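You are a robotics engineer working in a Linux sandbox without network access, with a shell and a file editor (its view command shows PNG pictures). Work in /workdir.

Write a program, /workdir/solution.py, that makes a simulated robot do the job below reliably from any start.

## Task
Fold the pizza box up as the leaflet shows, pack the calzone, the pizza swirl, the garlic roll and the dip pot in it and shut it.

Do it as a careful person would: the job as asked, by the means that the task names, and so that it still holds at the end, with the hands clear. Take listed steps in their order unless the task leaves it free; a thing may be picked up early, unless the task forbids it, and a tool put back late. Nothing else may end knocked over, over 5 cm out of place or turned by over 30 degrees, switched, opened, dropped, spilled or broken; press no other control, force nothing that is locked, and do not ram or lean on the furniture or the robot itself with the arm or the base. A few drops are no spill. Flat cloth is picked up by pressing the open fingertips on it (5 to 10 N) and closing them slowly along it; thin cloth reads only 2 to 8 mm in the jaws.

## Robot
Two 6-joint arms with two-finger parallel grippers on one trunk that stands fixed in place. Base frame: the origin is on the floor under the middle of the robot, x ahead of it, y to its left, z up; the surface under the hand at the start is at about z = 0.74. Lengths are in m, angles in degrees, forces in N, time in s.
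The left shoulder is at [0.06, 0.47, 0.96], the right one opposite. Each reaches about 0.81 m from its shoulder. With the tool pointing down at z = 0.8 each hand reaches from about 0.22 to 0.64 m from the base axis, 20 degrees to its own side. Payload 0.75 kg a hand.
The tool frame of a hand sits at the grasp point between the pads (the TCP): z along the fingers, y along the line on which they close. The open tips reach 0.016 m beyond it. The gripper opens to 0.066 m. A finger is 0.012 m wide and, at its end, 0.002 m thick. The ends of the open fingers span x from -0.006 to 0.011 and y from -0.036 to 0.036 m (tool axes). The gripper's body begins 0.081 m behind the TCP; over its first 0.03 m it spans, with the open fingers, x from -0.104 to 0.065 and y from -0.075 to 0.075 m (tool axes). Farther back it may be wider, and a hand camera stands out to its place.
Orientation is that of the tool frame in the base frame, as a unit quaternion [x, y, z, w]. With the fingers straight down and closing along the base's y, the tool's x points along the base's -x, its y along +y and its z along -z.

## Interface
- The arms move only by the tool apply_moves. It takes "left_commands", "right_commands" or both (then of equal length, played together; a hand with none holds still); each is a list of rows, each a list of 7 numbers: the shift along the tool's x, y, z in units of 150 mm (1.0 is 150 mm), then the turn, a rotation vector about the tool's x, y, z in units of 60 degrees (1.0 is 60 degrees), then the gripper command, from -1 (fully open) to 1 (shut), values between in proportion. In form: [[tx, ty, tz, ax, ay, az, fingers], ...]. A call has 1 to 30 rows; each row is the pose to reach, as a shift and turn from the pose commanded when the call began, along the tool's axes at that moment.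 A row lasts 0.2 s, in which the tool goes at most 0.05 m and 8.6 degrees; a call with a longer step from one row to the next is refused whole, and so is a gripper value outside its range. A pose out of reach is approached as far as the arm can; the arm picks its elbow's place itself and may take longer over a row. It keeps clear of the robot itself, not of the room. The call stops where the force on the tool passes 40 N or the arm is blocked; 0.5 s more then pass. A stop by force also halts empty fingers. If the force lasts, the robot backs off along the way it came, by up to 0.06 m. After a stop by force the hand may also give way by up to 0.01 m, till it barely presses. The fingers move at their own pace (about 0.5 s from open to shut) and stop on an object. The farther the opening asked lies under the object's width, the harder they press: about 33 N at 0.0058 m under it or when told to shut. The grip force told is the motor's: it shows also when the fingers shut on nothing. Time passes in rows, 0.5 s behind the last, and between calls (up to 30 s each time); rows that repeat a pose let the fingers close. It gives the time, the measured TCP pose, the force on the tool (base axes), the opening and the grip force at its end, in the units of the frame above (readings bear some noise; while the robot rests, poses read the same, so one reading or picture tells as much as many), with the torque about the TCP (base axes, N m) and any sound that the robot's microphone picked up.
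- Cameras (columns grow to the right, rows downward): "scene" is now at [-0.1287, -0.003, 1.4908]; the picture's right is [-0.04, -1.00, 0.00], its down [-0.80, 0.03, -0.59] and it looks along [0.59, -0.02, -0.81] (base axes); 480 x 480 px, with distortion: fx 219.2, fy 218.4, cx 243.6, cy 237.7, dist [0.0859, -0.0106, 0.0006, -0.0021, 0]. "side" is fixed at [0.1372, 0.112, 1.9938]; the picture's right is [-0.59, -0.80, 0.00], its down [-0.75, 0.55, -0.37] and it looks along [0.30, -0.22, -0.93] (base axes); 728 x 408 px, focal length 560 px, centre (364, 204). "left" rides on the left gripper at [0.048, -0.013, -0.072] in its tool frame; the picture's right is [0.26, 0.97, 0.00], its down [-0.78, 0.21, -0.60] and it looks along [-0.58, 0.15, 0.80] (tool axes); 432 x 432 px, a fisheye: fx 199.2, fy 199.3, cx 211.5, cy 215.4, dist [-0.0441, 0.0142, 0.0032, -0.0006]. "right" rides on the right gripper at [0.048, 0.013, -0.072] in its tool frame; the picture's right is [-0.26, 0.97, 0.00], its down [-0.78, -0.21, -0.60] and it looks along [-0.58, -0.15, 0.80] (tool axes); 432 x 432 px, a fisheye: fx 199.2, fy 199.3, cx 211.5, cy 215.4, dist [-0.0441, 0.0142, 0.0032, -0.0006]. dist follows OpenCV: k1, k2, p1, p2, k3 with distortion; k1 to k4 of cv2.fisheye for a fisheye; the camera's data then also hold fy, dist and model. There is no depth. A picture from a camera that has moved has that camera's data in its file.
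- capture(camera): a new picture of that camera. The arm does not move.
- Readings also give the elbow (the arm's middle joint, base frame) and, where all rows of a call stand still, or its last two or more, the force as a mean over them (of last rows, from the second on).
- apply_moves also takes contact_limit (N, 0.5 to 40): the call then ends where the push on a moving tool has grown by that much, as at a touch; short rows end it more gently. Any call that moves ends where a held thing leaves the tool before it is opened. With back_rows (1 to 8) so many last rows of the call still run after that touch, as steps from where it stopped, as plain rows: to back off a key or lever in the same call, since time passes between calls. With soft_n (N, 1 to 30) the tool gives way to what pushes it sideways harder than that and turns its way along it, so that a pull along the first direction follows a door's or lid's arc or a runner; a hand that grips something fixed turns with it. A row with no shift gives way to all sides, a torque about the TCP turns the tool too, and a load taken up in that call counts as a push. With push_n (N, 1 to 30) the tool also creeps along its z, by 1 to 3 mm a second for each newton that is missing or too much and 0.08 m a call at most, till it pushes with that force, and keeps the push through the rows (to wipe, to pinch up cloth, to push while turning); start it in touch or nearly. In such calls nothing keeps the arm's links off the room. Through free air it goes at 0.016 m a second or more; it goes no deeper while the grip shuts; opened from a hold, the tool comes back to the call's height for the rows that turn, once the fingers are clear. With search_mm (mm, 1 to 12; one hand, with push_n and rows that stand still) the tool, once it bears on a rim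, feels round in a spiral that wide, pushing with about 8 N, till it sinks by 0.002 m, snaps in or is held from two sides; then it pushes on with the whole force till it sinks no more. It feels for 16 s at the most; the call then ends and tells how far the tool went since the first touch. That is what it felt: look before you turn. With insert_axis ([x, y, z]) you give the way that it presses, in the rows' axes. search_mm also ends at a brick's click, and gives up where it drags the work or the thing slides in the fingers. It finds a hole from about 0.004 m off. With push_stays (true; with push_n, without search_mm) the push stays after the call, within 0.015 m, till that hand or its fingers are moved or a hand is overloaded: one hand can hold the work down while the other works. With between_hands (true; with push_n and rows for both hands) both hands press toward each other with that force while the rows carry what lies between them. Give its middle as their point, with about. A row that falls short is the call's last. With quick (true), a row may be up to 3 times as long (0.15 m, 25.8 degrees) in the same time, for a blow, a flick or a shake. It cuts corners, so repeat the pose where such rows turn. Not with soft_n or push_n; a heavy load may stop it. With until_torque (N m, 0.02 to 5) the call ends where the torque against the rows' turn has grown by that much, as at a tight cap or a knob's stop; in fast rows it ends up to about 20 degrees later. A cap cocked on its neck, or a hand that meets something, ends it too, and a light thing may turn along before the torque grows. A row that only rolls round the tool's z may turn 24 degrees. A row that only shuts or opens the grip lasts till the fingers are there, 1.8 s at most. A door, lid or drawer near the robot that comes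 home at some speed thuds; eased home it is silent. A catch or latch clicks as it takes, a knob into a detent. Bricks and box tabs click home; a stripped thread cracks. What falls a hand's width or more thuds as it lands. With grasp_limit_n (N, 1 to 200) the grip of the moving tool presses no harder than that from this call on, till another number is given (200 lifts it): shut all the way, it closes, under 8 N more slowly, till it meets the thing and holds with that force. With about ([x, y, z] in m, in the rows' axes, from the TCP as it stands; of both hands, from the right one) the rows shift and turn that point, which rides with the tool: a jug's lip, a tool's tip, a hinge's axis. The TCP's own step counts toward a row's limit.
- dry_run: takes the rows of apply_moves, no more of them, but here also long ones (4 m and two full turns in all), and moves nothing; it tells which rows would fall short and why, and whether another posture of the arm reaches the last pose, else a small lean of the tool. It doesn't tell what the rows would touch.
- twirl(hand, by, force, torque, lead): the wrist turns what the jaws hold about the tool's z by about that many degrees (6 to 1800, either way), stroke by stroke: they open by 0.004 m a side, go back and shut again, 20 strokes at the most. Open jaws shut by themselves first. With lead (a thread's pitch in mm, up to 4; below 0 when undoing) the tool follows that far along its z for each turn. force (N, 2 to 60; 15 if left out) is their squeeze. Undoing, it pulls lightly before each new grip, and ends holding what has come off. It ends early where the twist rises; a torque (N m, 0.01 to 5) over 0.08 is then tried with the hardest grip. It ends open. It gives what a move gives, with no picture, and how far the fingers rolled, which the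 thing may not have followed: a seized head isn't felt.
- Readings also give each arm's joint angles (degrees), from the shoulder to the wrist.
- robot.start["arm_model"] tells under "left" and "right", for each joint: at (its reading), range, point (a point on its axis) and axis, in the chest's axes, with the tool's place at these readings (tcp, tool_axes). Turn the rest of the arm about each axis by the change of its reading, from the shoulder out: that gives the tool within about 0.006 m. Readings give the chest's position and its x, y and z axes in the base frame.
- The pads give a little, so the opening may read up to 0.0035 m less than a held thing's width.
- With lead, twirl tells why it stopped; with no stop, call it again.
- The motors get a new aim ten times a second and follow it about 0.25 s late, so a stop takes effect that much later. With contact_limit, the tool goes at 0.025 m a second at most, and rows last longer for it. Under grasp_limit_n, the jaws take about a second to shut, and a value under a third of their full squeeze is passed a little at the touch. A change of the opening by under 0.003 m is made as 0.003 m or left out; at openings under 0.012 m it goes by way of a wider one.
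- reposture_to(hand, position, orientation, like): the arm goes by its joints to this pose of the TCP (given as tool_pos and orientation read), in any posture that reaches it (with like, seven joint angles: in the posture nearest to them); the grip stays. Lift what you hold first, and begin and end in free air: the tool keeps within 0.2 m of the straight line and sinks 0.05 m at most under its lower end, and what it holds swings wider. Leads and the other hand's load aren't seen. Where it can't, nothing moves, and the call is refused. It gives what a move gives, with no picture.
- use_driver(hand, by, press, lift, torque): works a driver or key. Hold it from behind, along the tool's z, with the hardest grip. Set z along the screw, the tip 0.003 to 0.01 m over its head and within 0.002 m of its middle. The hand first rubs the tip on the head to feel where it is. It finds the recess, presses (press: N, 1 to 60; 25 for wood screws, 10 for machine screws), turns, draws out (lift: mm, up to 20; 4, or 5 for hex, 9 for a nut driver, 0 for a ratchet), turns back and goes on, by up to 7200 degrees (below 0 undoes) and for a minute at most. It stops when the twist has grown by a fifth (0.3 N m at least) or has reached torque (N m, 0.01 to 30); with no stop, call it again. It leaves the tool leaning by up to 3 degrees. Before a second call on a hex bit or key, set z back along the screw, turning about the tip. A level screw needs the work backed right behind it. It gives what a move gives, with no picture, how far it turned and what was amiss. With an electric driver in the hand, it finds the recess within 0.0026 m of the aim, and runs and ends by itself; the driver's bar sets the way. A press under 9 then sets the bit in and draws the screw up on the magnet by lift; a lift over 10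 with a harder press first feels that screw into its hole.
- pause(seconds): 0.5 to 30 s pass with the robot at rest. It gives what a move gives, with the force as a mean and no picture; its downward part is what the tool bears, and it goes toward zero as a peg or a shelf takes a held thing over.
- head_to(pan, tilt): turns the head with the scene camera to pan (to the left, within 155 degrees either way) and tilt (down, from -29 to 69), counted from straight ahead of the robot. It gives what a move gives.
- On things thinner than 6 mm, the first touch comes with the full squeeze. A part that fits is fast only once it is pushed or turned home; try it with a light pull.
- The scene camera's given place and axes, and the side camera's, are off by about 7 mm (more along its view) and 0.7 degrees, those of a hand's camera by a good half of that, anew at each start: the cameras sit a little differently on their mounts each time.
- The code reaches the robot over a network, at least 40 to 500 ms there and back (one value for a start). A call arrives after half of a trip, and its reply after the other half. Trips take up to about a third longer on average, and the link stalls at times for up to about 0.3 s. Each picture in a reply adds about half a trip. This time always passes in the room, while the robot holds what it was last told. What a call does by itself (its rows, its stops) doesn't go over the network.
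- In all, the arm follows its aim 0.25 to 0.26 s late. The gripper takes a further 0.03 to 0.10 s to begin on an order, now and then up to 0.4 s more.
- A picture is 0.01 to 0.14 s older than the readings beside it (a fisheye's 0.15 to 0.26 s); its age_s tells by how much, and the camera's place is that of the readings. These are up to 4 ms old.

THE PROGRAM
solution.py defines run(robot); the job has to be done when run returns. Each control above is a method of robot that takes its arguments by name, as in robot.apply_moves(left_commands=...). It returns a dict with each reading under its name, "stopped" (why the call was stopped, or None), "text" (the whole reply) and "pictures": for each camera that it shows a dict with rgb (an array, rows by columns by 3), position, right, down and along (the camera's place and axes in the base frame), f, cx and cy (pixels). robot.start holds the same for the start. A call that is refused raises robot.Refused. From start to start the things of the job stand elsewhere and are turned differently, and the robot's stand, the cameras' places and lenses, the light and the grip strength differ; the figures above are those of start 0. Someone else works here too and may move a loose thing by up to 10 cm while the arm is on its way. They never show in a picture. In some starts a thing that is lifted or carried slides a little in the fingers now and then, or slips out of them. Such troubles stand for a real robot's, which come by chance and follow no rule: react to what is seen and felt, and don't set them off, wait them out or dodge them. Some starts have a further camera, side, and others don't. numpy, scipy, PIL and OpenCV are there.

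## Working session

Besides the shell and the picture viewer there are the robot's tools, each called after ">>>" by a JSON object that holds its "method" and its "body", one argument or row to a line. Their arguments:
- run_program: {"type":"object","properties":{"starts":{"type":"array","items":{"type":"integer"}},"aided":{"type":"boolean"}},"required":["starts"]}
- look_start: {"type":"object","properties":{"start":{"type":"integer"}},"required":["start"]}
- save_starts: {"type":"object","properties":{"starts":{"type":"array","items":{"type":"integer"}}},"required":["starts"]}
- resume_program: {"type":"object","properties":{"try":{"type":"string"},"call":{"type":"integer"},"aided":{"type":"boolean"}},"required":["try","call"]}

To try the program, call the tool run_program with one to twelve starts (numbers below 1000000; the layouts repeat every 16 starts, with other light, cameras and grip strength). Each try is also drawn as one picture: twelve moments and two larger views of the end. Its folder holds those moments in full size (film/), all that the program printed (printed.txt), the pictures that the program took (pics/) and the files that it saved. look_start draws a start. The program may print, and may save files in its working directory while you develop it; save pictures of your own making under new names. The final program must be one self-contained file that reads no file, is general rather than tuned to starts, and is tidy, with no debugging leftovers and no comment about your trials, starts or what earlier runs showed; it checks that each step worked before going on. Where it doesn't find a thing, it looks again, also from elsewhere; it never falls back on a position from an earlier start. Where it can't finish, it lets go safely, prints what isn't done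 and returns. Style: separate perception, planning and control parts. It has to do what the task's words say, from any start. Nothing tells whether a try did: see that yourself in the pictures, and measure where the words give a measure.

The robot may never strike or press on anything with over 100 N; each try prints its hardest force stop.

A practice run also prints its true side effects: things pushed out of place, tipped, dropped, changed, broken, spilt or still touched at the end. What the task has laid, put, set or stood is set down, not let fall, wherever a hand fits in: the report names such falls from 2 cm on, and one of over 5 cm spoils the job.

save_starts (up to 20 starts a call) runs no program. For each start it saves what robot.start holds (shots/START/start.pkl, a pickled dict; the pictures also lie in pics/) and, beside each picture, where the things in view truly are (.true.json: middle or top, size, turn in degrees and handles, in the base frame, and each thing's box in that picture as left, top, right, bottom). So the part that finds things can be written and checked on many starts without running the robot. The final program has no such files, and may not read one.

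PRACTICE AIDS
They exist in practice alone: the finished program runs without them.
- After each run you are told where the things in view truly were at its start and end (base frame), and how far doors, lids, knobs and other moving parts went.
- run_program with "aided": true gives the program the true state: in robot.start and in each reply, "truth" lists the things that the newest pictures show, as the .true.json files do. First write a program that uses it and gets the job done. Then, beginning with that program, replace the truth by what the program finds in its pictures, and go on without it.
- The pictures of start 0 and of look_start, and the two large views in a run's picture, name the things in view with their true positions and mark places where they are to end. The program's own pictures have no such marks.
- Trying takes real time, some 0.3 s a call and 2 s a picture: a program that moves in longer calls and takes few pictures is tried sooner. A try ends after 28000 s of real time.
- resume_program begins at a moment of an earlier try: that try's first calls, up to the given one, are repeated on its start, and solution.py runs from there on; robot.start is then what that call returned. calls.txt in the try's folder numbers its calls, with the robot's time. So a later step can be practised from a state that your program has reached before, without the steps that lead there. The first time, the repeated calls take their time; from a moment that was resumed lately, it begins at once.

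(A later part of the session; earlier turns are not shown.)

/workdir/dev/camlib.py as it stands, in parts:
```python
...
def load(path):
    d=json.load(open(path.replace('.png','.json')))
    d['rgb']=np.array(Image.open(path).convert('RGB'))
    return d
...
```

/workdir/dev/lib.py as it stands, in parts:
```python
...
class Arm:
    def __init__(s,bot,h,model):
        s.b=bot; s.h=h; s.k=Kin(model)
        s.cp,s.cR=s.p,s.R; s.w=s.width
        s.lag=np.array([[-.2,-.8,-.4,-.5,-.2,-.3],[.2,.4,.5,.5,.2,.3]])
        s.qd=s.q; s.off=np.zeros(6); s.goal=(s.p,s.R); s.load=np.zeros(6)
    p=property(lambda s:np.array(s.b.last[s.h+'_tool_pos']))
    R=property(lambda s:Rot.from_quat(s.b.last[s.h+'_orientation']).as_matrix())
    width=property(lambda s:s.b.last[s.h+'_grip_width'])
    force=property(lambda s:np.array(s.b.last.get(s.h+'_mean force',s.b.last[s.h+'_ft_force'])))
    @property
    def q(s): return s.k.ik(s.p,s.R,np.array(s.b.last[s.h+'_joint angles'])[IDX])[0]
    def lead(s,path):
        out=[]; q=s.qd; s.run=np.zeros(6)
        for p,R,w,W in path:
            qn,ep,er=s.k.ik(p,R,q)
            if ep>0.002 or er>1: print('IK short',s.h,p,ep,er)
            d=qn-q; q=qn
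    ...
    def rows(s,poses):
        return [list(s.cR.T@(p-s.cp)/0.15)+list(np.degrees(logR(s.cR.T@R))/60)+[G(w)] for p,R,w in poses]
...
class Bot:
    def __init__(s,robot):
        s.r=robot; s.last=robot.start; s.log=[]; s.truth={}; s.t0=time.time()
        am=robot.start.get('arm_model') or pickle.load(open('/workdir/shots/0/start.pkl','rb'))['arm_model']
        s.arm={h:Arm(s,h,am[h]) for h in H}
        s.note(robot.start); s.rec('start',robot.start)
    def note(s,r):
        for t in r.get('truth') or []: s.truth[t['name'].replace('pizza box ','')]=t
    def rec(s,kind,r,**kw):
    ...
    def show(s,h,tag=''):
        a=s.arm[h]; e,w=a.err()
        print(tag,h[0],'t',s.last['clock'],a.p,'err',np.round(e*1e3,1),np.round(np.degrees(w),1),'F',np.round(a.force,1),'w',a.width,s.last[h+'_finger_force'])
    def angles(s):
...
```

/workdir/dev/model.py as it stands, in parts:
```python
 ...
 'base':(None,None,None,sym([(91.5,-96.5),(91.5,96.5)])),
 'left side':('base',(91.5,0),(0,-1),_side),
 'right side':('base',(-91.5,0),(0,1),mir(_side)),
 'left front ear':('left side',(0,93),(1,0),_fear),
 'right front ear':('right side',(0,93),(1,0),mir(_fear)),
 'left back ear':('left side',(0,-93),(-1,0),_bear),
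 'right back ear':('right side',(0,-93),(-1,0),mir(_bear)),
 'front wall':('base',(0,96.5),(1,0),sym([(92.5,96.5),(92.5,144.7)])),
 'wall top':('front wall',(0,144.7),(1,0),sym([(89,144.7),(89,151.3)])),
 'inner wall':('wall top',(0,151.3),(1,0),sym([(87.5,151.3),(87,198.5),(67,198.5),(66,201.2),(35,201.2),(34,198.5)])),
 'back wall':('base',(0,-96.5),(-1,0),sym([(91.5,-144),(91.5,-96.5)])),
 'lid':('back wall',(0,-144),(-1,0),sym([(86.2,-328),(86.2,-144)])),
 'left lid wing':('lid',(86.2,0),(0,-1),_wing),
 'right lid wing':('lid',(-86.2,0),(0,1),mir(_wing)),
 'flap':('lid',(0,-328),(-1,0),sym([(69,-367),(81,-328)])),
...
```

```bash
cd /workdir; mkdir -p src; cat > src/geometry.py <<'E'
import math
from dataclasses import dataclass, field, replace

import cv2
import numpy as np
from scipy.ndimage import map_coordinates
from scipy.spatial.transform import Rotation

# ---------------------------------------------------------------------------
# Geometry. Lengths are in millimetres, angles in degrees, forces in newtons.
# ---------------------------------------------------------------------------

X, Y, Z = np.eye(3)
TABLE = 740.0


class Failure(Exception):
    """A step that could not be completed."""


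def sin(angle):
    return math.sin(math.radians(angle))


def cos(angle):
    return math.cos(math.radians(angle))


def atan2(y, x):
    return math.degrees(math.atan2(y, x))


def norm(vector):
    return float(np.linalg.norm(vector))


def unit(vector):
    return np.asarray(vector, float) / norm(vector)


def turn(vector):
    """Rotation matrix of a rotation vector."""
    angle = math.sqrt(vector[0] ** 2 + vector[1] ** 2 + vector[2] ** 2)
    if angle < 1e-12:
        return np.eye(3)
    x, y, z = vector[0] / angle, vector[1] / angle, vector[2] / angle
    cross = np.array([[0, -z, y], [z, 0, -x], [-y, x, 0]])
    return np.eye(3) + sin(angle) * cross + (1 - cos(angle)) * cross @ cross


def turn_vector(matrix):
    return Rotation.from_matrix(matrix).as_rotvec(degrees=True)


class Frame:
    """A rigid placement: axes as the columns of R, origin p."""

    def __init__(self, R=None, p=None):
        self.R = np.eye(3) if R is None else np.asarray(R, float)
        self.p = np.zeros(3) if p is None else np.asarray(p, float)

    def __matmul__(self, other):
        return Frame(self.R @ other.R, self.R @ other.p + self.p)

    def __call__(self, points):
        return np.asarray(points, float) @ self.R.T + self.p

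    def inverse(self):
        return Frame(self.R.T, -self.R.T @ self.p)

    def shifted(self, shift):
        return Frame(self.R, self.p + shift)

    @staticmethod
    def about(point, vector):
        R = turn(vector)
        return Frame(R, point - R @ point)


class Kinematics:
    """Forward and inverse kinematics of one arm."""

    JOINTS = [0, 1, 3, 4, 5, 6]

    def __init__(self, model, chest):
        self.at = np.array(model["at"])[self.JOINTS]
        self.limits = np.array(model["range"])[self.JOINTS]
        self.points = chest(1000 * np.array(model["point"])[self.JOINTS])
        self.axes = np.array([unit(a) for a in np.array(model["axis"])[self.JOINTS]]) @ chest.R.T
        axes = Rotation.from_matrix(np.array(model["tool_axes"]).T).as_matrix()
        self.tool = chest @ Frame(axes, 1000 * np.array(model["tcp"]))

    def chain(self, q):
        """The tool's frame, and each joint's place and axis."""
        frame, points, axes = Frame(), [], []
        for point, axis, angle in zip(self.points, self.axes, q - self.at):
            points.append(frame(point))
            axes.append(frame.R @ axis)
            frame = frame @ Frame.about(point, axis * angle)
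        return frame @ self.tool, np.array(points), np.array(axes)

    def forward(self, q):
        return self.chain(q)[0]

    def jacobian(self, q):
        """The tool's frame and its change per radian of each joint (metres, radians)."""
        tool, points, axes = self.chain(q)
        return tool, np.vstack([np.cross(axes, (tool.p - points) / 1000).T, axes.T])

    def inverse(self, goal, q):
        """Joint angles near q for this tool frame, and whether they reach it."""
        for _ in range(40):
            tool, J = self.jacobian(q)
            error = np.r_[(goal.p - tool.p) / 1000, np.radians(turn_vector(goal.R @ tool.R.T))]
            if norm(error) < 2e-6:
                break
            step = np.linalg.solve(J.T @ J + 1e-6 * np.eye(6), J.T @ error)
            step *= min(1, 0.3 / np.abs(step).max())
            q = np.clip(q + np.degrees(step), *self.limits.T)
        return q, norm(error) < 5e-4
E
cat > src/control.py <<'E'
from geometry import *

# ---------------------------------------------------------------------------
# Control: the arms
# ---------------------------------------------------------------------------

OPEN = 66.0
TIP_X, TIP_Z = 2.5, 16.0
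JOINT_STIFFNESS = np.array([58, 345, 295, 13, 48, 10.0])


def fingertip(side=0, width=0.0):
    """The end of a finger's inner face in the tool frame; side 0 is between the two."""
    return np.array([TIP_X, side * width / 2, TIP_Z])


@dataclass
class Aim:
    """A tool frame, a jaw opening, and the wrench to exert there (about the TCP, N and N m)."""

    frame: Frame
    width: float
    wrench: np.ndarray = field(default_factory=lambda: np.zeros(6))

    @staticmethod
    def tip_at(point, R, width, side=0, force=(0, 0, 0)):
        lever = R @ fingertip(side, width)
        return Aim(Frame(R, point - lever), width, np.r_[force, np.cross(lever / 1000, force)])

    def shifted(self, shift):
        return Aim(self.frame.shifted(shift), self.width)

    def way_to(self, other, step, swing):
        shift, vector = other.frame.p - self.frame.p, turn_vector(other.frame.R @ self.frame.R.T)
        count = max(1, math.ceil(norm(shift) / step), math.ceil(norm(vector) / swing))
        return [Aim(Frame(turn(vector * s) @ self.frame.R, self.frame.p + shift * s),
                    self.width + (other.width - self.width) * s,
                    self.wrench + (other.wrench - self.wrench) * s)
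                for s in np.arange(1, count + 1) / count]


class Arm:
    """One arm, in true coordinates.

    `zero` holds the calibrated errors of the joint readings. Commands lead the wanted joint angles
    by the friction lag of each joint and by the give that the wanted wrench causes.
    """

    def __init__(self, robot, name):
        self.robot, self.name, self.reply = robot, name, robot.start
        chest = Frame(np.array(robot.start["chest axes"]).T, 1000 * np.array(robot.start["chest position"]))
        self.kin = Kinematics(robot.start["arm_model"][name], Frame(p=chest.p))
        self.shoulder = self.kin.points[1]
        self.zero = np.zeros(6)
        self.lag = np.array([[-0.25, -0.95, -0.45, -0.7, -0.35, -0.3], [0.2, 0.45, 0.5, 0.3, 0.2, 0.4]])
        self.restart(self.width)

    def restart(self, width):
        """Take the measured pose as the commanded one."""
        self.commanded = self.reading
        self.wanted = self.joints
        self.lead = np.zeros(6)
        self.aim = Aim(self.frame, width)

    def calibrate(self, zero):
        self.zero = zero
        self.aim = replace(self.aim, frame=self.kin.forward(self.wanted + zero))

    def sensed(self, key):
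        return self.reply[f"{self.name}_{key}"]

    @property
    def reading(self):
        return Frame(Rotation.from_quat(self.sensed("orientation")).as_matrix(),
                     1000 * np.array(self.sensed("tool_pos")))

    @property
    def joints(self):
        return self.kin.inverse(self.reading, np.array(self.sensed("joint angles"))[Kinematics.JOINTS])[0]

    @property
    def frame(self):
        return self.kin.forward(self.joints + self.zero)

    @property
    def width(self):
        return 1000 * self.sensed("grip_width")

    @property
    def force(self):
        return np.array(self.reply.get(f"{self.name}_mean force", self.sensed("ft_force")))

    def tip(self, side=0):
        return self.frame(fingertip(side, self.width))

    def solve(self, path, q=None):
        """The joint readings along a path, or None if the arm cannot follow it."""
        q, angles = (self.wanted if q is None else q) + self.zero, []
        for aim in path:
            before = q
            q, reached = self.kin.inverse(aim.frame, q)
            if not reached or np.abs(q - before).max() > 45:
                return None
            angles.append(q - self.zero)
        return angles

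    def move(self, *aims, step=25, swing=6, hold=1, **options):
        """Go through the aims on straight lines; tells whether the arm got to the end unstopped."""
        path = []
        for aim in aims:
            path += (path[-1] if path else self.aim).way_to(aim, step, swing)
        angles = self.solve(path)
        if angles is None:
            raise Failure(f"the {self.name} arm cannot reach {np.round(aims[-1].frame.p)}")
        return self.play(path, angles, hold, **options)

    def play(self, path, angles, hold, **options):
        rows, self.travel = [], np.zeros(6)
        for aim, q in zip(path, angles):
            change, self.wanted = q - self.wanted, q
            self.travel = np.where(change * self.travel < 0, 0, self.travel) + change
            lag = np.where(change > 0, self.lag[1], self.lag[0])
            self.lead = self.lead + np.clip(np.abs(change) / 0.15, 0, 1) * (lag - self.lead)
            rows.append(self.row(aim))
        self.aim = path[-1]
        return self.send(rows + rows[-1:] * hold, **options)

    def row(self, aim):
        give = np.degrees(self.kin.jacobian(self.wanted + self.zero)[1].T @ aim.wrench / JOINT_STIFFNESS)
        return Aim(self.kin.forward(self.wanted + self.lead + give), aim.width)

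    def send(self, rows, **options):
        steps = []
        for row in rows:
            steps += (steps[-1] if steps else Aim(self.commanded, row.width)).way_to(row, 48, 8.3)
        for first in range(0, len(steps), 30):
            batch, back = steps[first:first + 30], self.commanded.inverse()
            commands = [[*(back @ row.frame).p / 150, *turn_vector((back @ row.frame).R) / 60,
                         float(np.clip(1 - 2 * row.width / OPEN, -1, 1))] for row in batch]
            self.reply = self.robot.apply_moves(**{f"{self.name}_commands": commands}, **options)
            self.commanded = batch[-1].frame
            if self.reply["stopped"]:
                self.restart(batch[-1].width)
                return False
        return True

    def settle(self, tries=2, tolerance=0.8):
        """In free air: learn the lag from the last move and nudge the joints that fell short."""
        lag = self.lead + self.wanted - self.joints
        for i in np.flatnonzero((np.abs(self.travel) > 0.3) & (np.abs(lag) < 2.5)):
            side = int(self.travel[i] > 0)
            self.lag[side, i] += 0.6 * (lag[i] - self.lag[side, i])
        self.travel = np.zeros(6)
        for _ in range(tries):
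            frame = self.frame
            if norm(frame.p - self.aim.frame.p) < tolerance and norm(turn_vector(frame.R @ self.aim.frame.R.T)) < 0.4:
                break
            short = self.wanted - self.joints
            lead = self.lead + short
            lead = np.where(short > 0, np.maximum(lead, self.lag[1]), np.minimum(lead, self.lag[0]))
            self.lead = self.lead + np.clip(np.abs(short) / 0.15, 0, 1) * (lead - self.lead)
            self.send([self.row(self.aim)] * 2)

    def reach(self, *aims, **options):
        done = self.move(*aims, **options)
        if done:
            self.settle()
        return done
E
cat > src/harness.py <<'E'
import pickle, time, os, sys
from geometry import *
np.set_printoptions(precision=1,suppress=True,linewidth=200)
CAL={9:dict(right=([-0.54,-0.44,0.73,1.77,-0.61,-4.25],[-8.59,-4.99,6.49,-0.28,-0.01,-0.03]),left=([-0.53,-0.06,0.13,0.78,0.65,1.22],[5.79,0.39,-4.85,-0.53,-0.04,-0.1])),
     3:dict(right=([0.63,0.14,0.25,-1.82,-0.63,4.88],[4.2,0.44,-6.61,0.12,-0.7,0.15]),left=([1.49,0.87,-0.95,-3.57,-0.87,-0.87],[3.47,1.76,-4.98,-0.38,0.15,0.3]))}
SHORT={'right side':'nS','left side':'fS','right front ear':'nFE','left front ear':'fFE','right back ear':'nBE','left back ear':'fBE','front wall':'FW','wall top':'WT','inner wall':'IW','back wall':'BW','lid':'LID','right lid wing':'nW','left lid wing':'fW','lid flap':'FL'}
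class Spy:
    def __init__(s,robot,calls=0):
        s.r=robot; s.start=robot.start; s.Refused=robot.Refused; s.calls=calls; s.truth={}; s.log=[]; s.t0=time.time(); s.clock=0; s.note('start',{},robot.start)
    def note(s,name,kw,r):
        for t in r.get('truth') or []: s.truth[t['name'].replace('pizza box ','')]=t
        s.clock=r.get('clock',s.clock); s.log.append((s.calls,name,kw,r))
        if r.get('stopped'): print('STOP',s.calls,r['stopped'][:110])
        for l in r.get('text','').split('\n'):
            if any(k in l for k in('sound','heard','short','clear of')): print('  TEXT',s.calls,l[:200])
    def __getattr__(s,name):
        if name.startswith('__'): raise AttributeError(name)
        def f(**kw):
            r=getattr(s.r,name)(**kw); s.calls+=1; s.note(name,kw,r); return r
        return f
    def state(s):
        t=s.truth.get('pizza box')
        if not t: return ''
        return ' '.join('%s=%.0f'%(SHORT.get(n,n),t['now']) for n,t in s.truth.items() if 'now' in t and abs(t['now'])>0.9)+' box %d %d %d yaw %d tilt %d'%(*[round(1000*v) for v in t['centre']],(t['yaw']+360)%360-180,t['tilt'])
    def show(s,tag,a=None):
        x=''
        if a: f=a.frame; x='%s e%s r%s F%s w%.1f/%.0f'%(a.name[0],f.p-a.aim.frame.p,turn_vector(f.R@a.aim.frame.R.T),np.round(a.force).astype(int),a.width,a.sensed('finger_force'))
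        print('%d t%.0f %s'%(s.calls,s.clock,tag),x,'|',s.state())
    def save(s):
        pickle.dump(s.log,open('log.pkl','wb')); print('wall',round(time.time()-s.t0))
class P(pickle.Pickler):
    def persistent_id(s,o): return 'robot' if isinstance(o,Spy) else None
class U(pickle.Unpickler):
    def persistent_load(s,i): return s.spy
def checkpoint(spy,job,name):
    P(open(f'ck_{name}.pkl','wb')).dump((spy.calls,spy.truth,job)); print('CK',name,spy.calls)
def restore(spy,path):
    u=U(open(path,'rb')); u.spy=spy; spy.calls,truth,job=u.load(); spy.truth={**truth,**spy.truth}; return job
E
python3 - <<'E'
import pickle
L=pickle.load(open('/workdir/runs/013_start2/log.pkl','rb'))
for t in L[-1]['r']['truth']:
    if t['name'] in('pizza box','pizza box right side','pizza box lid'): print(t)
print([t['name'] for t in L[-2]['r']['truth']])
E
```

```text
{'name': 'pizza box', 'centre': [0.402, -0.22, 0.742], 'size': [0.183, 0.193, 0.003], 'yaw': -178.0, 'tilt': 0, 'foot_top_z': [0.74, 0.743]}
{'name': 'pizza box right side', 'centre': [0.286, -0.224, 0.745], 'moves': 'turns', 'axis': [-0.03, 1.0, 0.0], 'pivot': [0.31, -0.223, 0.742], 'now': 7.6, 'shut_open': [90.0, 0.0]}
['pizza box', 'calzone', 'pizza box inside', 'pizza swirl', 'garlic roll', 'dip pot', 'pizza box right side', 'pizza box right front ear', 'pizza box right back ear', 'pizza box front wall', 'pizza box back wall', 'pizza box wall top', 'pizza box inner wall', 'pizza box left side', 'pizza box right lid wing', 'pizza box left front ear']
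```

```bash
cd /workdir; cat > src/box.py <<'E'
from geometry import *

# ---------------------------------------------------------------------------
# The box. Its frame has its origin on the table under the middle of the base,
# x towards the far side wall and y towards the front wall.
# ---------------------------------------------------------------------------

CARD = 3.0
SPRING_BACK = 17.0


def mirrored(outline):
    return [(-x, y) for x, y in outline][::-1]


def symmetric(half):
    return half + mirrored(half)


@dataclass
class Panel:
    """A panel of the flat blank: where it hinges, which way and how far it extends, its outline."""

    parent: str | None
    hinge: tuple
    outward: tuple
    length: float
    outline: list


def blank_panels():
    side = [(91.5, -93), (139.6, -93), (139.6, 93), (91.5, 93)]
    front_ear = [(94.3, 93), (138.2, 93), (138.2, 133), (128, 152), (94.3, 152)]
    back_ear = [(94.3, -147), (128, -147), (138.2, -129), (138.2, -93), (94.3, -93)]
    wing = [(86.2, -321), (126, -306), (126, -193), (120, -178), (112, -166), (103, -156.5), (94, -151), (86.2, -149)]
    inner = [(87.5, 151.3), (87, 198.5), (67, 198.5), (66, 201.2), (35, 201.2), (34, 198.5)]
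    panels = {
        "base": Panel(None, (0, 0), (1, 0), 0, symmetric([(91.5, -96.5), (91.5, 96.5)])),
        "front wall": Panel("base", (0, 96.5), (0, 1), 48.2, symmetric([(92.5, 96.5), (92.5, 144.7)])),
        "wall top": Panel("front wall", (0, 144.7), (0, 1), 6.6, symmetric([(89, 144.7), (89, 151.3)])),
        "inner wall": Panel("wall top", (0, 151.3), (0, 1), 47.2, symmetric(inner)),
        "back wall": Panel("base", (0, -96.5), (0, -1), 47.5, symmetric([(91.5, -144), (91.5, -96.5)])),
        "lid": Panel("back wall", (0, -144), (0, -1), 184, symmetric([(86.2, -328), (86.2, -144)])),
        "flap": Panel("lid", (0, -328), (0, -1), 39, symmetric([(69, -367), (81, -328)])),
    }
    for end, s, shape in (("far", 1, list), ("near", -1, mirrored)):
        panels[f"{end} side"] = Panel("base", (s * 91.5, 0), (s, 0), 48.1, shape(side))
        panels[f"{end} front ear"] = Panel(f"{end} side", (s * 116, 93), (0, 1), 59, shape(front_ear))
        panels[f"{end} back ear"] = Panel(f"{end} side", (s * 116, -93), (0, -1), 54, shape(back_ear))
        panels[f"{end} wing"] = Panel("lid", (s * 86.2, -250), (s, 0), 39.8, shape(wing))
    return panels


PANELS = blank_panels()


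@dataclass
class Box:
    """Where the box is and how far each crease is folded."""

    frame: Frame
    angles: dict = field(default_factory=lambda: {name: 0.0 for name in PANELS if name != "base"})

    def placements(self):
        """For each panel, the frame that carries points of the flat blank to their present places."""
        frames = {"base": self.frame}
        for name, panel in PANELS.items():
            if panel.parent:
                axis = np.array([panel.outward[1], -panel.outward[0], 0.0])
                frames[name] = frames[panel.parent] @ Frame.about(np.array([*panel.hinge, CARD / 2]), axis * self.angles[name])
        return frames

    def crease(self, name):
        """Frame in the middle of a crease: x along the unfolded panel, z off its parent's inner face."""
        panel = PANELS[name]
        outward = np.array([*panel.outward, 0.0])
        local = Frame(np.c_[outward, np.cross(Z, outward), Z], [*panel.hinge, CARD / 2])
        return self.placements()[panel.parent] @ local

    def folded(self, **angles):
        return Box(self.frame, {**self.angles, **{name.replace("_", " "): a for name, a in angles.items()}})
E
cat > src/aided.py <<'E'
from box import *
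from harness import *
TN={'near side':'right side','far side':'left side','near front ear':'right front ear','far front ear':'left front ear','near back ear':'right back ear','far back ear':'left back ear','near wing':'right lid wing','far wing':'left lid wing','flap':'lid flap'}
def truebox(spy):
    t=spy.truth['pizza box']; c=1000*np.array(t['centre'])
    b=Box(Frame(turn(Z*(t['yaw']+180)),[c[0],c[1],TABLE]))
    for n in b.angles: b.angles[n]=spy.truth.get(TN.get(n,n),{}).get('now',0.)
    return b
E
cat > src/skills.py <<'E'
from control import *
from box import *

DOWN = np.diag([-1.0, 1.0, -1.0])


def pointing(z, y):
    z = unit(z); y = unit(y - z * (y @ z))
    return np.c_[np.cross(y, z), y, z]


class Straddle:
    """The hand astride a crease: the inner finger stands on the parent panel, the outer one works the flap."""

    def __init__(self, arm, crease, length, outer):
        self.arm, self.crease, self.length, self.outer = arm, crease, length, outer

    def aim(self, inside, lean, width, height=0.0, press=0.0):
        R = self.crease.R @ turn(-Y * lean) @ pointing(-Z, self.outer * X)
        return Aim.tip_at(self.crease([-inside, 0, CARD / 2 + height]), R, width, -self.outer, -Z * press)

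    def edge(self, inside, angle):
        """The flap's outer corner as seen from the inner fingertip."""
        return (inside + self.length * cos(angle) + CARD / 2 * sin(angle),
                self.length * sin(angle) - CARD / 2 * cos(angle) - CARD / 2)

    def inside(self):
        return -self.crease.inverse()(self.arm.tip(-self.outer))[0]

    def land(self, angle, inside, lean, press):
        width = min(OPEN, self.edge(inside, angle)[0] + 4.5)
        self.arm.reach(self.aim(inside, lean, width, 12 + self.length * sin(angle)))
        self.arm.reach(self.aim(inside, lean, width, 6), step=10)
        self.arm.move(self.aim(inside, lean, width), self.aim(inside, lean, width, press=press), step=3)
        return width

    def leave(self, inside, lean, angle):
        width = min(OPEN, self.arm.width + 14)
        self.arm.move(self.aim(inside, lean, self.arm.aim.width, 1), self.aim(inside, lean, width, 2), step=4, hold=2)
        self.arm.move(self.aim(inside, lean / 2, width, 10), self.aim(inside, 0, width, 15 + self.length), step=12)


def lever(spy, s, angle, goal):
    arm = s.arm
    flat = angle < 2.5
    inside = min(13.5, OPEN - 4.5 - s.edge(0, angle)[0])
    lean = -2.5 if flat else -1.5
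    width = s.land(angle, inside, lean, 10); spy.show('landed', arm)
    press, grip = (20, 14) if flat else (12, 8)
    touch = s.edge(inside, angle)
    arm.move(replace(s.aim(inside, lean, width, press=press), width=touch[0] - 12), hold=6, grasp_limit_n=grip); spy.show('clamp', arm)
    inside = arm.width - s.edge(0, angle)[0]
    s.crease = s.crease.shifted(s.crease.R[:, 0] * (inside - s.inside()))
    h = touch[1] * cos(lean) - touch[0] * sin(lean)
    way = []
    for a in np.linspace(angle, goal, 14)[1:]:
        x, z = s.edge(inside, a); w = math.sqrt(x * x + z * z - h * h)
        lean = atan2(z, x) - atan2(h, w)
        way.append(replace(s.aim(inside, lean, w, press=press), width=min(arm.aim.width, w - 6)))
    arm.move(*way, swing=0.8 if flat else 2); spy.show('levered %.0f' % lean, arm)
    s.leave(inside, lean, goal); spy.show('left', arm)


def squeeze(spy, s, angle, goal):
    arm = s.arm
    inside = 6
    width = s.land(angle, inside, 0, 6); spy.show('landed', arm)
    way = []
    for w in np.linspace(width, CARD, 14)[1:]:
        way.append(s.aim(CARD / 2 + (inside - CARD / 2) * (w - CARD) / (width - CARD), 0, w, press=6))
    arm.move(*way, replace(way[-1], width=0), hold=3, grasp_limit_n=200); spy.show('squeezed', arm)
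    for lean in (6, 12, goal - 90):
        arm.move(replace(s.aim(CARD / 2, lean, CARD, press=3), width=0), swing=3); spy.show('over', arm)
    arm.move(replace(s.aim(CARD / 2, 0, CARD, 1), width=0), swing=3); spy.show('back', arm)
    arm.move(s.aim(10, 0, 20, 2), hold=3)
    arm.move(s.aim(10, 0, 20, 65)); spy.show('left', arm)
E
cat > solution.py <<'E'
import sys; sys.path.insert(0,'/workdir/src')
from skills import *
from aided import *
def run(robot):
    spy=Spy(robot); A={h:Arm(spy,h) for h in('left','right')}
    for h in A: A[h].calibrate(np.array(CAL[9][h][0]))
    spy.capture(camera='side'); R=A['right']
    for name,outer in (('near side',1),('far side',-1)):
        for k in range(6):
            b=truebox(spy); a=b.angles[name]; s=Straddle(R,b.crease(name),48.1,outer)
            if a>44: squeeze(spy,s,a,109); break
            lever(spy,s,a,24 if a<2.5 else a+17+22)
        spy.capture(camera='right'); spy.capture(camera='side')
    checkpoint(spy,A,'sides'); spy.save()
E
```

```text
(no output)
```

>>> {"method": "run_program", "body": {
  "starts": [9],
  "aided": true
}}

```text
start 9: the program ran to its end; ended at 235 s after 116 calls; force stops 0; side effects: none; picture: runs/016_start9/film.png
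truly, at the start (base frame, m): pizza box middle [0.403, -0.21, 0.741], turned 172.0 degrees; calzone middle [0.349, 0.12, 0.762], turned -84.0 degrees; pizza box inside top [0.403, -0.211, 0.743], turned 172.0 degrees; pizza swirl middle [0.429, 0.12, 0.76], turned -50.0 degrees; garlic roll middle [0.509, 0.121, 0.762], turned -90.0 degrees; dip pot middle [0.587, 0.122, 0.762], turned -80.0 degrees; cooling board middle [0.469, 0.121, 0.745], turned -90.0 degrees; folded class t-shirt middle [0.426, 0.323, 0.791], turned -90.0 degrees; pizza box right front ear middle [0.307, -0.072, 0.741], turned to -0.0 degrees (shut 90.0, open 0.0); folded class t-shirt middle [0.428, 0.33, 0.771], turned -89.0 degrees; pizza box right side middle [0.289, -0.193, 0.741], turned to 0.0 degrees (shut 90.0, open 0.0); pizza box inner wall middle [0.429, -0.036, 0.741], turned to 0.0 degrees (shut 90.0, open 0.0); folded class t-shirt middle [0.416, 0.324, 0.75], turned -91.0 degrees; pizza box wall top middle [0.425, -0.063, 0.741], turned to -0.0 degrees (shut 90.0, open 0.0); pizza box front wall middle [0.421, -0.09, 0.741], turned to -0.0 degrees (shut 90.0, open 0.0); pizza box right back ear middle [0.272, -0.312, 0.741], turned to 0.0 degrees (shut 90.0, open 0.0)
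truly, at the end (base frame, m): pizza box middle [0.395, -0.2, 0.741], turned 169.0 degrees; calzone middle [0.349, 0.12, 0.762], turned -84.0 degrees; pizza box inside top [0.395, -0.202, 0.743], turned 169.0 degrees; pizza swirl middle [0.429, 0.12, 0.76], turned -50.0 degrees; garlic roll middle [0.509, 0.121, 0.762], turned -90.0 degrees; dip pot middle [0.587, 0.122, 0.762], turned -80.0 degrees; pizza box left side middle [0.509, -0.223, 0.742], turned to 0.1 degrees (shut 90.0, open 0.0); pizza box left back ear middle [0.485, -0.341, 0.742], turned to 0.5 degrees (shut 90.0, open 0.0); pizza box left front ear middle [0.532, -0.102, 0.742], turned to 0.6 degrees (shut 90.0, open 0.0); pizza box front wall middle [0.418, -0.082, 0.742], turned to 0.3 degrees (shut 90.0, open 0.0); pizza box back wall middle [0.372, -0.319, 0.741], turned to 0.0 degrees (shut 90.0, open 0.0); pizza box wall top middle [0.424, -0.055, 0.742], turned to -0.1 degrees (shut 90.0, open 0.0); pizza box inner wall middle [0.429, -0.029, 0.742], turned to -0.0 degrees (shut 90.0, open 0.0); pizza box right side middle [0.282, -0.178, 0.742], turned to 0.2 degrees (shut 90.0, open 0.0); pizza box left lid wing middle [0.453, -0.456, 0.742], turned to 0.1 degrees (shut 90.0, open 0.0); pizza box leaflet middle [0.759, -0.116, 0.873], turned -90.0 degrees
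truly, parts that move: pizza box right front ear turns from 90 (shut) to 0 (open) degrees: -0 at the start, -0 to 0.4 on the way, 0.4 at the end; pizza box right side turns from 90 (shut) to 0 (open) degrees: 0 at the start, 0 to 1.7 on the way, 0.2 at the end; pizza box inner wall turns from 90 (shut) to 0 (open) degrees: 0 at the start, 0 to 0 on the way, -0 at the end; pizza box wall top turns from 90 (shut) to 0 (open) degrees: -0 at the start, -0.1 to -0 on the way, -0.1 at the end; pizza box front wall turns from 90 (shut) to 0 (open) degrees: -0 at the start, -0 to 0.5 on the way, 0.3 at the end; pizza box right back ear turns from 90 (shut) to 0 (open) degrees: 0 at the start, 0 to 0.4 on the way, 0.4 at the end; pizza box back wall turns from 90 (shut) to 0 (open) degrees: -0 at the start, -0 to 0.1 on the way, 0 at the end; pizza box left side turns from 90 (shut) to 0 (open) degrees: 0 at the start, 0 to 0.4 on the way, 0.1 at the end
0.  -0.8] r[-0.9 -0.1  0.7] F[-4 -1 21] w58.8/14 |  box 429 -206 741 yaw -12 tilt 0
59 t127 levered 17 r e[-1.4 -1.8 -1.9] r[ 1.   1.2 -1.6] F[12  4  8] w49.0/0 |  box 426 -205 741 yaw -13 tilt 0
61 t131 left r e[-1.7  1.2 -1.5] r[ 0.3  0.2 -0.4] F[-13  -5   1] w63.2/0 |  box 421 -205 741 yaw -12 tilt 0
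68 t140 landed r e[-1.2 -0.8 -0.7] r[-0.7  0.1  0.5] F[-4 -1 13] w65.3/0 |  box 421 -205 741 yaw -12 tilt 0
69 t142 clamp r e[-0.9 -0.7 -0.8] r[-0.7 -0.   0.5] F[-5 -2 21] w60.2/12 |  box 424 -205 741 yaw -12 tilt 0
70 t149 levered 17 r e[-0.3 -2.4 -2.2] r[ 1.   1.2 -1.6] F[11  2  7] w48.3/0 |  box 421 -205 741 yaw -12 tilt 0
72 t153 left r e[-1.5  1.5 -1.3] r[0.2 0.1 0.4] F[-12  -7   1] w62.6/0 |  box 415 -204 741 yaw -12 tilt 0
79 t161 landed r e[-1.3 -0.5 -0.5] r[-0.5 -0.   0.5] F[-2  0 11] w65.6/0 |  box 415 -204 741 yaw -12 tilt 0
80 t163 clamp r e[-1.7 -0.1 -0.6] r[-0.7 -0.   0.8] F[ 0  1 20] w60.9/11 |  box 417 -204 741 yaw -12 tilt 0
81 t170 levered 16 r e[-1. -2. -2.] r[ 1.3  0.7 -1.6] F[11  4  8] w49.0/0 |  box 414 -203 741 yaw -12 tilt 0
83 t174 left r e[-1.3  1.2 -1.4] r[-0.  -0.  -0.1] F[-8 -4 -2] w63.6/0 |  box 408 -203 741 yaw -11 tilt 0
88 t180 landed r e[-0.6 -0.1 -0.9] r[-0.7 -0.1  0.5] F[-7 -3 12] w64.9/0 |  box 408 -203 741 yaw -11 tilt 0
89 t183 clamp r e[-0.4  0.2 -1. ] r[-1.  -0.1  0.6] F[-8 -3 20] w59.5/12 |  box 411 -203 741 yaw -12 tilt 0
90 t189 levered 17 r e[-1.6 -1.7 -2. ] r[ 1.   0.9 -1.7] F[12  4  7] w49.3/0 |  box 407 -202 741 yaw -12 tilt 0
92 t193 left r e[-1.7  0.8 -2.2] r[0.1 0.2 0.4] F[-8 -4 -2] w63.2/0 |  box 403 -202 741 yaw -12 tilt 0
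99 t201 landed r e[ 0.4 -0.8 -0.6] r[-0.4 -0.1  0.5] F[-12  -6  11] w65.3/0 |  box 403 -202 741 yaw -12 tilt 0
100 t204 clamp r e[-0.  -0.2 -0.8] r[-0.7 -0.1  0.8] F[-5 -1 20] w58.5/14 |  box 406 -202 741 yaw -12 tilt 0
101 t210 levered 17 r e[-1.1 -2.1 -1.9] r[ 1.   1.  -1.7] F[11  3  8] w48.6/0 |  box 403 -201 741 yaw -12 tilt 0
103 t214 left r e[-0.9 -0.4 -2. ] r[-0.1  0.  -0.2] F[-3  0 -2] w62.2/0 |  box 399 -201 741 yaw -12 tilt 0
110 t222 landed r e[ 1.3 -0.4 -0.8] r[-0.3 -0.4  0.2] F[-3 -2 12] w65.6/1 |  box 399 -201 741 yaw -12 tilt 0
111 t224 clamp r e[-0.1  0.8 -0.6] r[-0.9 -0.4  0.7] F[-5 -2 20] w57.5/12 |  box 401 -201 741 yaw -12 tilt 0
112 t230 levered 17 r e[-1.1 -0.9 -1.8] r[ 1.4  1.  -1.6] F[10  4  7] w49.6/0 |  box 399 -201 741 yaw -12 tilt 0
114 t234 left r e[-0.5  0.6 -0.6] r[-0.1  0.1  0.4] F[-8 -4 -1] w63.2/0 |  box 395 -200 741 yaw -11 tilt 0
CK sides 116
wall 90
```

```bash
cd /workdir; head -24 runs/016_start9/printed.txt | cut -c1-150
```

```text
8 t11 landed r e[-0.3 -0.5 -1. ] r[-0.1  0.2 -0.3] F[ 0 -2 10] w66.0/0 |  box 403 -210 741 yaw -8 tilt 0
9 t13 clamp r e[ 0.5 -0.2 -1.2] r[ 0.   0.4 -0.7] F[ 1 -2 16] w60.9/14 |  box 402 -209 741 yaw -8 tilt 0
10 t19 levered 17 r e[-1.6 -0.3 -2.5] r[-0.5 -0.1  0.2] F[-6 -4 16] w49.0/0 |  box 403 -209 741 yaw -8 tilt 0
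12 t23 left r e[ 0.1 -0.3  2.1] r[-0.1 -0.3  0.2] F[ 6  7 -5] w63.2/0 |  box 407 -209 741 yaw -9 tilt 0
15 t28 landed r e[-1.1 -0.3 -1.2] r[-0.1  0.1 -0.4] F[ 4  1 11] w66.0/0 |  box 407 -209 741 yaw -9 tilt 0
16 t30 clamp r e[-0.3 -0.1 -0.9] r[ 0.3  0.3 -0.7] F[ 5  2 16] w60.5/11 |  box 406 -209 741 yaw -9 tilt 0
17 t36 levered 17 r e[-1.  -0.6 -2.3] r[-0.3  0.1  0.5] F[-6 -4 15] w48.3/0 |  box 406 -209 741 yaw -9 tilt 0
19 t40 left r e[1.1 0.2 2.5] r[-0.1  0.  -0.2] F[ 7  6 -4] w62.2/0 |  box 411 -209 741 yaw -10 tilt 0
22 t44 landed r e[-1.7 -0.7 -1. ] r[-0.1  0.3 -0.7] F[2 2 8] w66.0/0 |  box 411 -209 741 yaw -10 tilt 0
23 t47 clamp r e[-2.5 -0.9 -0.5] r[ 0.2  0.7 -1.4] F[ 3  0 15] w56.4/15 | nS=2 box 409 -209 741 yaw -10 tilt 0
24 t53 levered 18 r e[-0.4 -2.  -2.1] r[-0.6 -0.3  0.5] F[-7 -5 16] w49.0/0 |  box 409 -209 741 yaw -10 tilt 0
26 t57 left r e[ 1.1 -0.2  1.8] r[-0.  -0.  -0.6] F[ 5  7 -4] w62.6/0 |  box 414 -208 741 yaw -10 tilt 0
30 t62 landed r e[-1.8 -0.2 -1. ] r[-0.1  0.1 -0.1] F[ 4  3 12] w66.0/0 |  box 414 -208 741 yaw -10 tilt 0
31 t65 clamp r e[-1.2 -0.5 -0.6] r[ 0.3  0.4 -0.6] F[ 3 -1 16] w59.8/13 |  box 412 -208 741 yaw -10 tilt 0
32 t71 levered 17 r e[-1.9 -0.4 -2.2] r[-0.7  0.1  0.2] F[-7 -5 16] w49.0/0 |  box 412 -208 741 yaw -10 tilt 0
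34 t75 left r e[0.2 0.1 2. ] r[-0.2 -0.  -0.4] F[ 6  6 -5] w62.9/0 |  box 417 -207 741 yaw -11 tilt 0
37 t79 landed r e[-1.4 -0.3 -1.1] r[ 0.   0.2 -0.3] F[ 0 -2  9] w66.0/1 |  box 417 -207 741 yaw -11 tilt 0
38 t82 clamp r e[-0.4 -0.6 -1. ] r[ 0.2  0.3 -0.7] F[ 4  0 17] w60.5/15 |  box 415 -207 741 yaw -11 tilt 0
39 t88 levered 17 r e[-1.9 -0.5 -2.4] r[-0.5 -0.2  0.4] F[-7 -4 16] w49.0/0 |  box 416 -207 741 yaw -11 tilt 0
41 t92 left r e[-0.3 -1.1  1.4] r[-0.2  0.1 -0.3] F[ 7  7 -5] w63.2/0 |  box 422 -207 741 yaw -11 tilt 0
44 t96 landed r e[-1.  -0.7 -1.1] r[-0.1  0.2 -0.9] F[ 3  1 10] w66.0/0 |  box 422 -207 741 yaw -11 tilt 0
45 t98 clamp r e[-0.6 -1.  -0.8] r[ 0.3  0.5 -1.1] F[ 3  0 16] w59.8/14 |  box 421 -207 741 yaw -11 tilt 0
46 t104 levered 17 r e[-1.8 -0.8 -2.3] r[-0.6 -0.   0.5] F[-6 -4 16] w49.0/0 |  box 422 -207 741 yaw -11 tilt 0
48 t109 left r e[ 0.4 -0.6  1.7] r[-0.3  0.  -0.1] F[ 7  7 -4] w62.6/0 |  box 427 -206 741 yaw -12 tilt 0
```

```bash
cd /workdir; cat > solution.py <<'E'
import sys; sys.path.insert(0,'/workdir/src')
from skills import *
from aided import *
def trial(spy,arm,name,outer,lean0,press,grip,fb):
    b=truebox(spy); s=Straddle(arm,b.crease(name),48.1,outer); inside=13.5
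    print('trial',name,lean0,press,grip,fb)
    width=s.land(0,inside,lean0,8)
    arm.move(replace(s.aim(inside,lean0,width,press=press),width=49),hold=6,grasp_limit_n=grip)
    inside=arm.width-48.1
    s.crease=s.crease.shifted(s.crease.R[:,0]*(inside-s.inside()))
    def rep():
        A=s.crease.inverse()(arm.tip(outer)); B=s.crease.inverse()(arm.tip(-outer)); th=spy.truth[TN[name]]['now']
        print('  th %.1f w %.1f/%.0f nrm %.2f A%s B%s F%s T%s'%(th,arm.width,arm.sensed('finger_force'),-A[0]*sin(th)+A[2]*cos(th),A,B,np.round(arm.force@s.crease.R).astype(int),np.round(np.array(arm.sensed('torque'))@s.crease.R*100).astype(int)))
    rep(); yaw=0
    for lean in np.arange(lean0+2,21,2.):
        if fb: yaw+=np.clip(arm.sensed('torque')[2]*fb,-.8,.8)
        a=replace(s.aim(inside,lean,arm.width,press=press),width=49)
        a.frame=Frame.about(s.crease([-inside,0,0]),Z*yaw)@a.frame
        arm.move(a,swing=0.7,hold=0); rep()
        if arm.width<50.5: break
    s.leave(inside,lean,20); spy.show('left',arm)
def run(robot):
    spy=Spy(robot); A={h:Arm(spy,h) for h in('left','right')}
    for h in A: A[h].calibrate(np.array(CAL[9][h][0]))
    spy.capture(camera='side'); R=A['right']
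    trial(spy,R,'near side',1,-2.5,20,14,0)
    trial(spy,R,'near side',1,-3.5,14,9,3)
    trial(spy,R,'far side',-1,-3.5,18,12,3)
    spy.save()
E
```

```text
(no output)
```

>>> {"method": "run_program", "body": {
  "starts": [9],
  "aided": true
}}

```text
start 9: the program ran to its end; ended at 91 s after 62 calls; force stops 0; side effects: none; picture: runs/017_start9/film.png
truly, at the start (base frame, m): pizza box middle [0.403, -0.21, 0.741], turned 172.0 degrees; calzone middle [0.349, 0.12, 0.762], turned -84.0 degrees; pizza box inside top [0.403, -0.211, 0.743], turned 172.0 degrees; pizza swirl middle [0.429, 0.12, 0.76], turned -50.0 degrees; garlic roll middle [0.509, 0.121, 0.762], turned -90.0 degrees; dip pot middle [0.587, 0.122, 0.762], turned -80.0 degrees; cooling board middle [0.469, 0.121, 0.745], turned -90.0 degrees; folded class t-shirt middle [0.426, 0.323, 0.791], turned -90.0 degrees; pizza box right front ear middle [0.307, -0.072, 0.741], turned to -0.0 degrees (shut 90.0, open 0.0); folded class t-shirt middle [0.428, 0.33, 0.771], turned -89.0 degrees; pizza box right side middle [0.289, -0.193, 0.741], turned to 0.0 degrees (shut 90.0, open 0.0); pizza box inner wall middle [0.429, -0.036, 0.741], turned to 0.0 degrees (shut 90.0, open 0.0); folded class t-shirt middle [0.416, 0.324, 0.75], turned -91.0 degrees; pizza box wall top middle [0.425, -0.063, 0.741], turned to -0.0 degrees (shut 90.0, open 0.0); pizza box front wall middle [0.421, -0.09, 0.741], turned to -0.0 degrees (shut 90.0, open 0.0); pizza box right back ear middle [0.272, -0.312, 0.741], turned to 0.0 degrees (shut 90.0, open 0.0)
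truly, at the end (base frame, m): pizza box middle [0.409, -0.208, 0.741], turned 172.0 degrees; calzone middle [0.349, 0.12, 0.762], turned -84.0 degrees; pizza box inside top [0.409, -0.21, 0.743], turned 172.0 degrees; pizza swirl middle [0.429, 0.12, 0.76], turned -50.0 degrees; garlic roll middle [0.509, 0.121, 0.762], turned -90.0 degrees; dip pot middle [0.587, 0.122, 0.762], turned -80.0 degrees; pizza box left side middle [0.523, -0.225, 0.742], turned to 0.1 degrees (shut 90.0, open 0.0); pizza box left front ear middle [0.541, -0.104, 0.742], turned to 0.2 degrees (shut 90.0, open 0.0); pizza box left back ear middle [0.506, -0.344, 0.742], turned to 0.4 degrees (shut 90.0, open 0.0); pizza box front wall middle [0.427, -0.089, 0.742], turned to 0.1 degrees (shut 90.0, open 0.0); pizza box back wall middle [0.391, -0.328, 0.742], turned to 0.0 degrees (shut 90.0, open 0.0); pizza box wall top middle [0.431, -0.062, 0.742], turned to -0.0 degrees (shut 90.0, open 0.0); pizza box inner wall middle [0.435, -0.035, 0.742], turned to -0.0 degrees (shut 90.0, open 0.0); pizza box right side middle [0.295, -0.191, 0.747], turned to 12.2 degrees (shut 90.0, open 0.0); pizza box leaflet middle [0.759, -0.116, 0.873], turned -90.0 degrees; pizza box left lid wing middle [0.479, -0.461, 0.742], turned to 0.0 degrees (shut 90.0, open 0.0)
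truly, parts that move: pizza box right front ear turns from 90 (shut) to 0 (open) degrees: -0 at the start, -0 to -0 on the way, -0 at the end; pizza box right side turns from 90 (shut) to 0 (open) degrees: 0 at the start, 0 to 32.6 on the way, 12.2 at the end; pizza box inner wall turns from 90 (shut) to 0 (open) degrees: 0 at the start, 0 to 0 on the way, -0 at the end; pizza box wall top turns from 90 (shut) to 0 (open) degrees: -0 at the start, -0 to -0 on the way, -0 at the end; pizza box front wall turns from 90 (shut) to 0 (open) degrees: -0 at the start, -0 to 0.2 on the way, 0.1 at the end; pizza box right back ear turns from 90 (shut) to 0 (open) degrees: 0 at the start, 0 to 0 on the way, 0 at the end; pizza box back wall turns from 90 (shut) to 0 (open) degrees: -0 at the start, -0 to 0.1 on the way, 0 at the end; pizza box left side turns from 90 (shut) to 0 (open) degrees: 0 at the start, 0 to 13.6 on the way, 0.1 at the end
.9 -1.4 15.9] B[-5.7 -1.7  0.4] F[10  6 22] T[  6  71 -35]
  th 24.3 w 51.0/7 nrm -1.00 A[41.7 -1.1 17.7] B[-6.4 -1.8  0.8] F[11  6 22] T[  9  71 -45]
22 t32 left r e[1.6 0.6 2.1] r[ 0.4 -0.2 -0.1] F[ 7  7 -4] w64.9/0 | nS=7 box 408 -209 741 yaw -8 tilt 0
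trial near side -3.5 14 9 3
  th 6.4 w 57.1/8 nrm -7.76 A[48.   0.2 -2.4] B[-9.   1.7  0.5] F[ 0  0 14] T[ 4 17  9]
  th 8.8 w 56.8/7 nrm -7.93 A[47.9  0.3 -0.6] B[-8.8  1.7  0.4] F[ 2  5 11] T[-1 48  0]
  th 11.4 w 56.1/9 nrm -7.93 A[47.8  0.3  1.6] B[-8.2  1.4  0.4] F[ 2  5 11] T[ 0 51  2]
  th 13.8 w 52.7/6 nrm -7.92 A[47.3  0.4  3.5] B[-5.3  1.2  0.3] F[ 3  5 11] T[ 2 51 -1]
  th 15.8 w 52.4/6 nrm -7.90 A[46.9  0.5  5.1] B[-5.3  1.1  0.3] F[ 5  7 11] T[  5  47 -28]
  th 17.9 w 52.4/8 nrm -7.85 A[46.7  0.4  6.8] B[-5.3  1.   0.4] F[ 5  7 12] T[-2 55  5]
  th 20.2 w 52.0/8 nrm -7.82 A[46.2  0.2  8.7] B[-5.1  0.9  0.3] F[ 5  6 11] T[  8  51 -14]
  th 22.4 w 52.0/8 nrm -7.78 A[45.9  0.1 10.5] B[-5.1  0.8  0.4] F[ 7  6 12] T[ 2 58  1]
  th 24.5 w 51.7/7 nrm -7.49 A[45.  -0.  12.3] B[-5.4  0.5  0.6] F[ 8  7 15] T[  9  67 -18]
  th 26.2 w 51.7/7 nrm -7.63 A[44.7  0.3 13.5] B[-5.3  0.9  0.5] F[ 7  7 14] T[ 4 62 -1]
  th 28.6 w 51.3/6 nrm -7.38 A[43.7  0.3 15.4] B[-5.4  0.9  0.7] F[ 7  7 13] T[ 10  64 -13]
  th 30.8 w 51.3/5 nrm -7.31 A[43.  -0.1 17.1] B[-5.6  0.6  0.7] F[ 9  8 16] T[-1 66 -2]
  th 32.6 w 51.3/5 nrm -7.14 A[42.5 -0.3 18.7] B[-5.6  0.4  0.9] F[ 9  7 15] T[ 2 61 -7]
44 t64 left r e[-0.3  0.   2.3] r[ 0.1 -0.1 -0. ] F[ 7  6 -4] w64.9/0 | nS=12 box 412 -208 741 yaw -8 tilt 0
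trial far side -3.5 18 12 3
  th 0.0 w 53.0/11 nrm -1.98 A[48.  -1.7 -2. ] B[-4.9 -2.   0.5] F[-2 -1 19] T[  8  29 -28]
  th 1.7 w 52.4/10 nrm -1.81 A[48.2 -1.8 -0.4] B[-4.2 -2.1  0.8] F[10  6 10] T[ 1 53 27]
  th 3.7 w 52.0/10 nrm -1.93 A[48.  -1.6  1.2] B[-4.  -1.9  0.7] F[ 9  6 10] T[ 4 53 17]
  th 5.8 w 52.0/10 nrm -1.89 A[48. -2.  3.] B[-4.  -2.1  0.7] F[10  6  9] T[ 2 57 -6]
  th 8.0 w 52.0/9 nrm -1.62 A[47.7 -1.8  5.1] B[-4.1 -2.   0.9] F[11  6  8] T[-3 54 16]
  th 9.6 w 51.7/9 nrm -1.57 A[47.2 -1.7  6.4] B[-4.2 -1.8  1. ] F[10  5 10] T[ 0 51  2]
  th 11.8 w 51.7/8 nrm -1.56 A[46.8 -1.8  8.2] B[-4.4 -1.9  0.9] F[12  7  7] T[-8 54  0]
  th 13.6 w 51.7/8 nrm -1.36 A[46.2 -1.9  9.8] B[-4.7 -1.9  1. ] F[11  6  6] T[-5 56 -1]
  th 0.0 w 48.3/0 nrm 10.55 A[42.6 -2.5 10.6] B[-4.8 -2.2  1. ] F[9 5 8] T[-4 34  2]
62 t91 left r e[-2.2  1.5 -2.5] r[ 0.2  0.8 -0.1] F[-3  0 -5] w62.6/0 | nS=12 box 409 -208 741 yaw -8 tilt 0
wall 41
```

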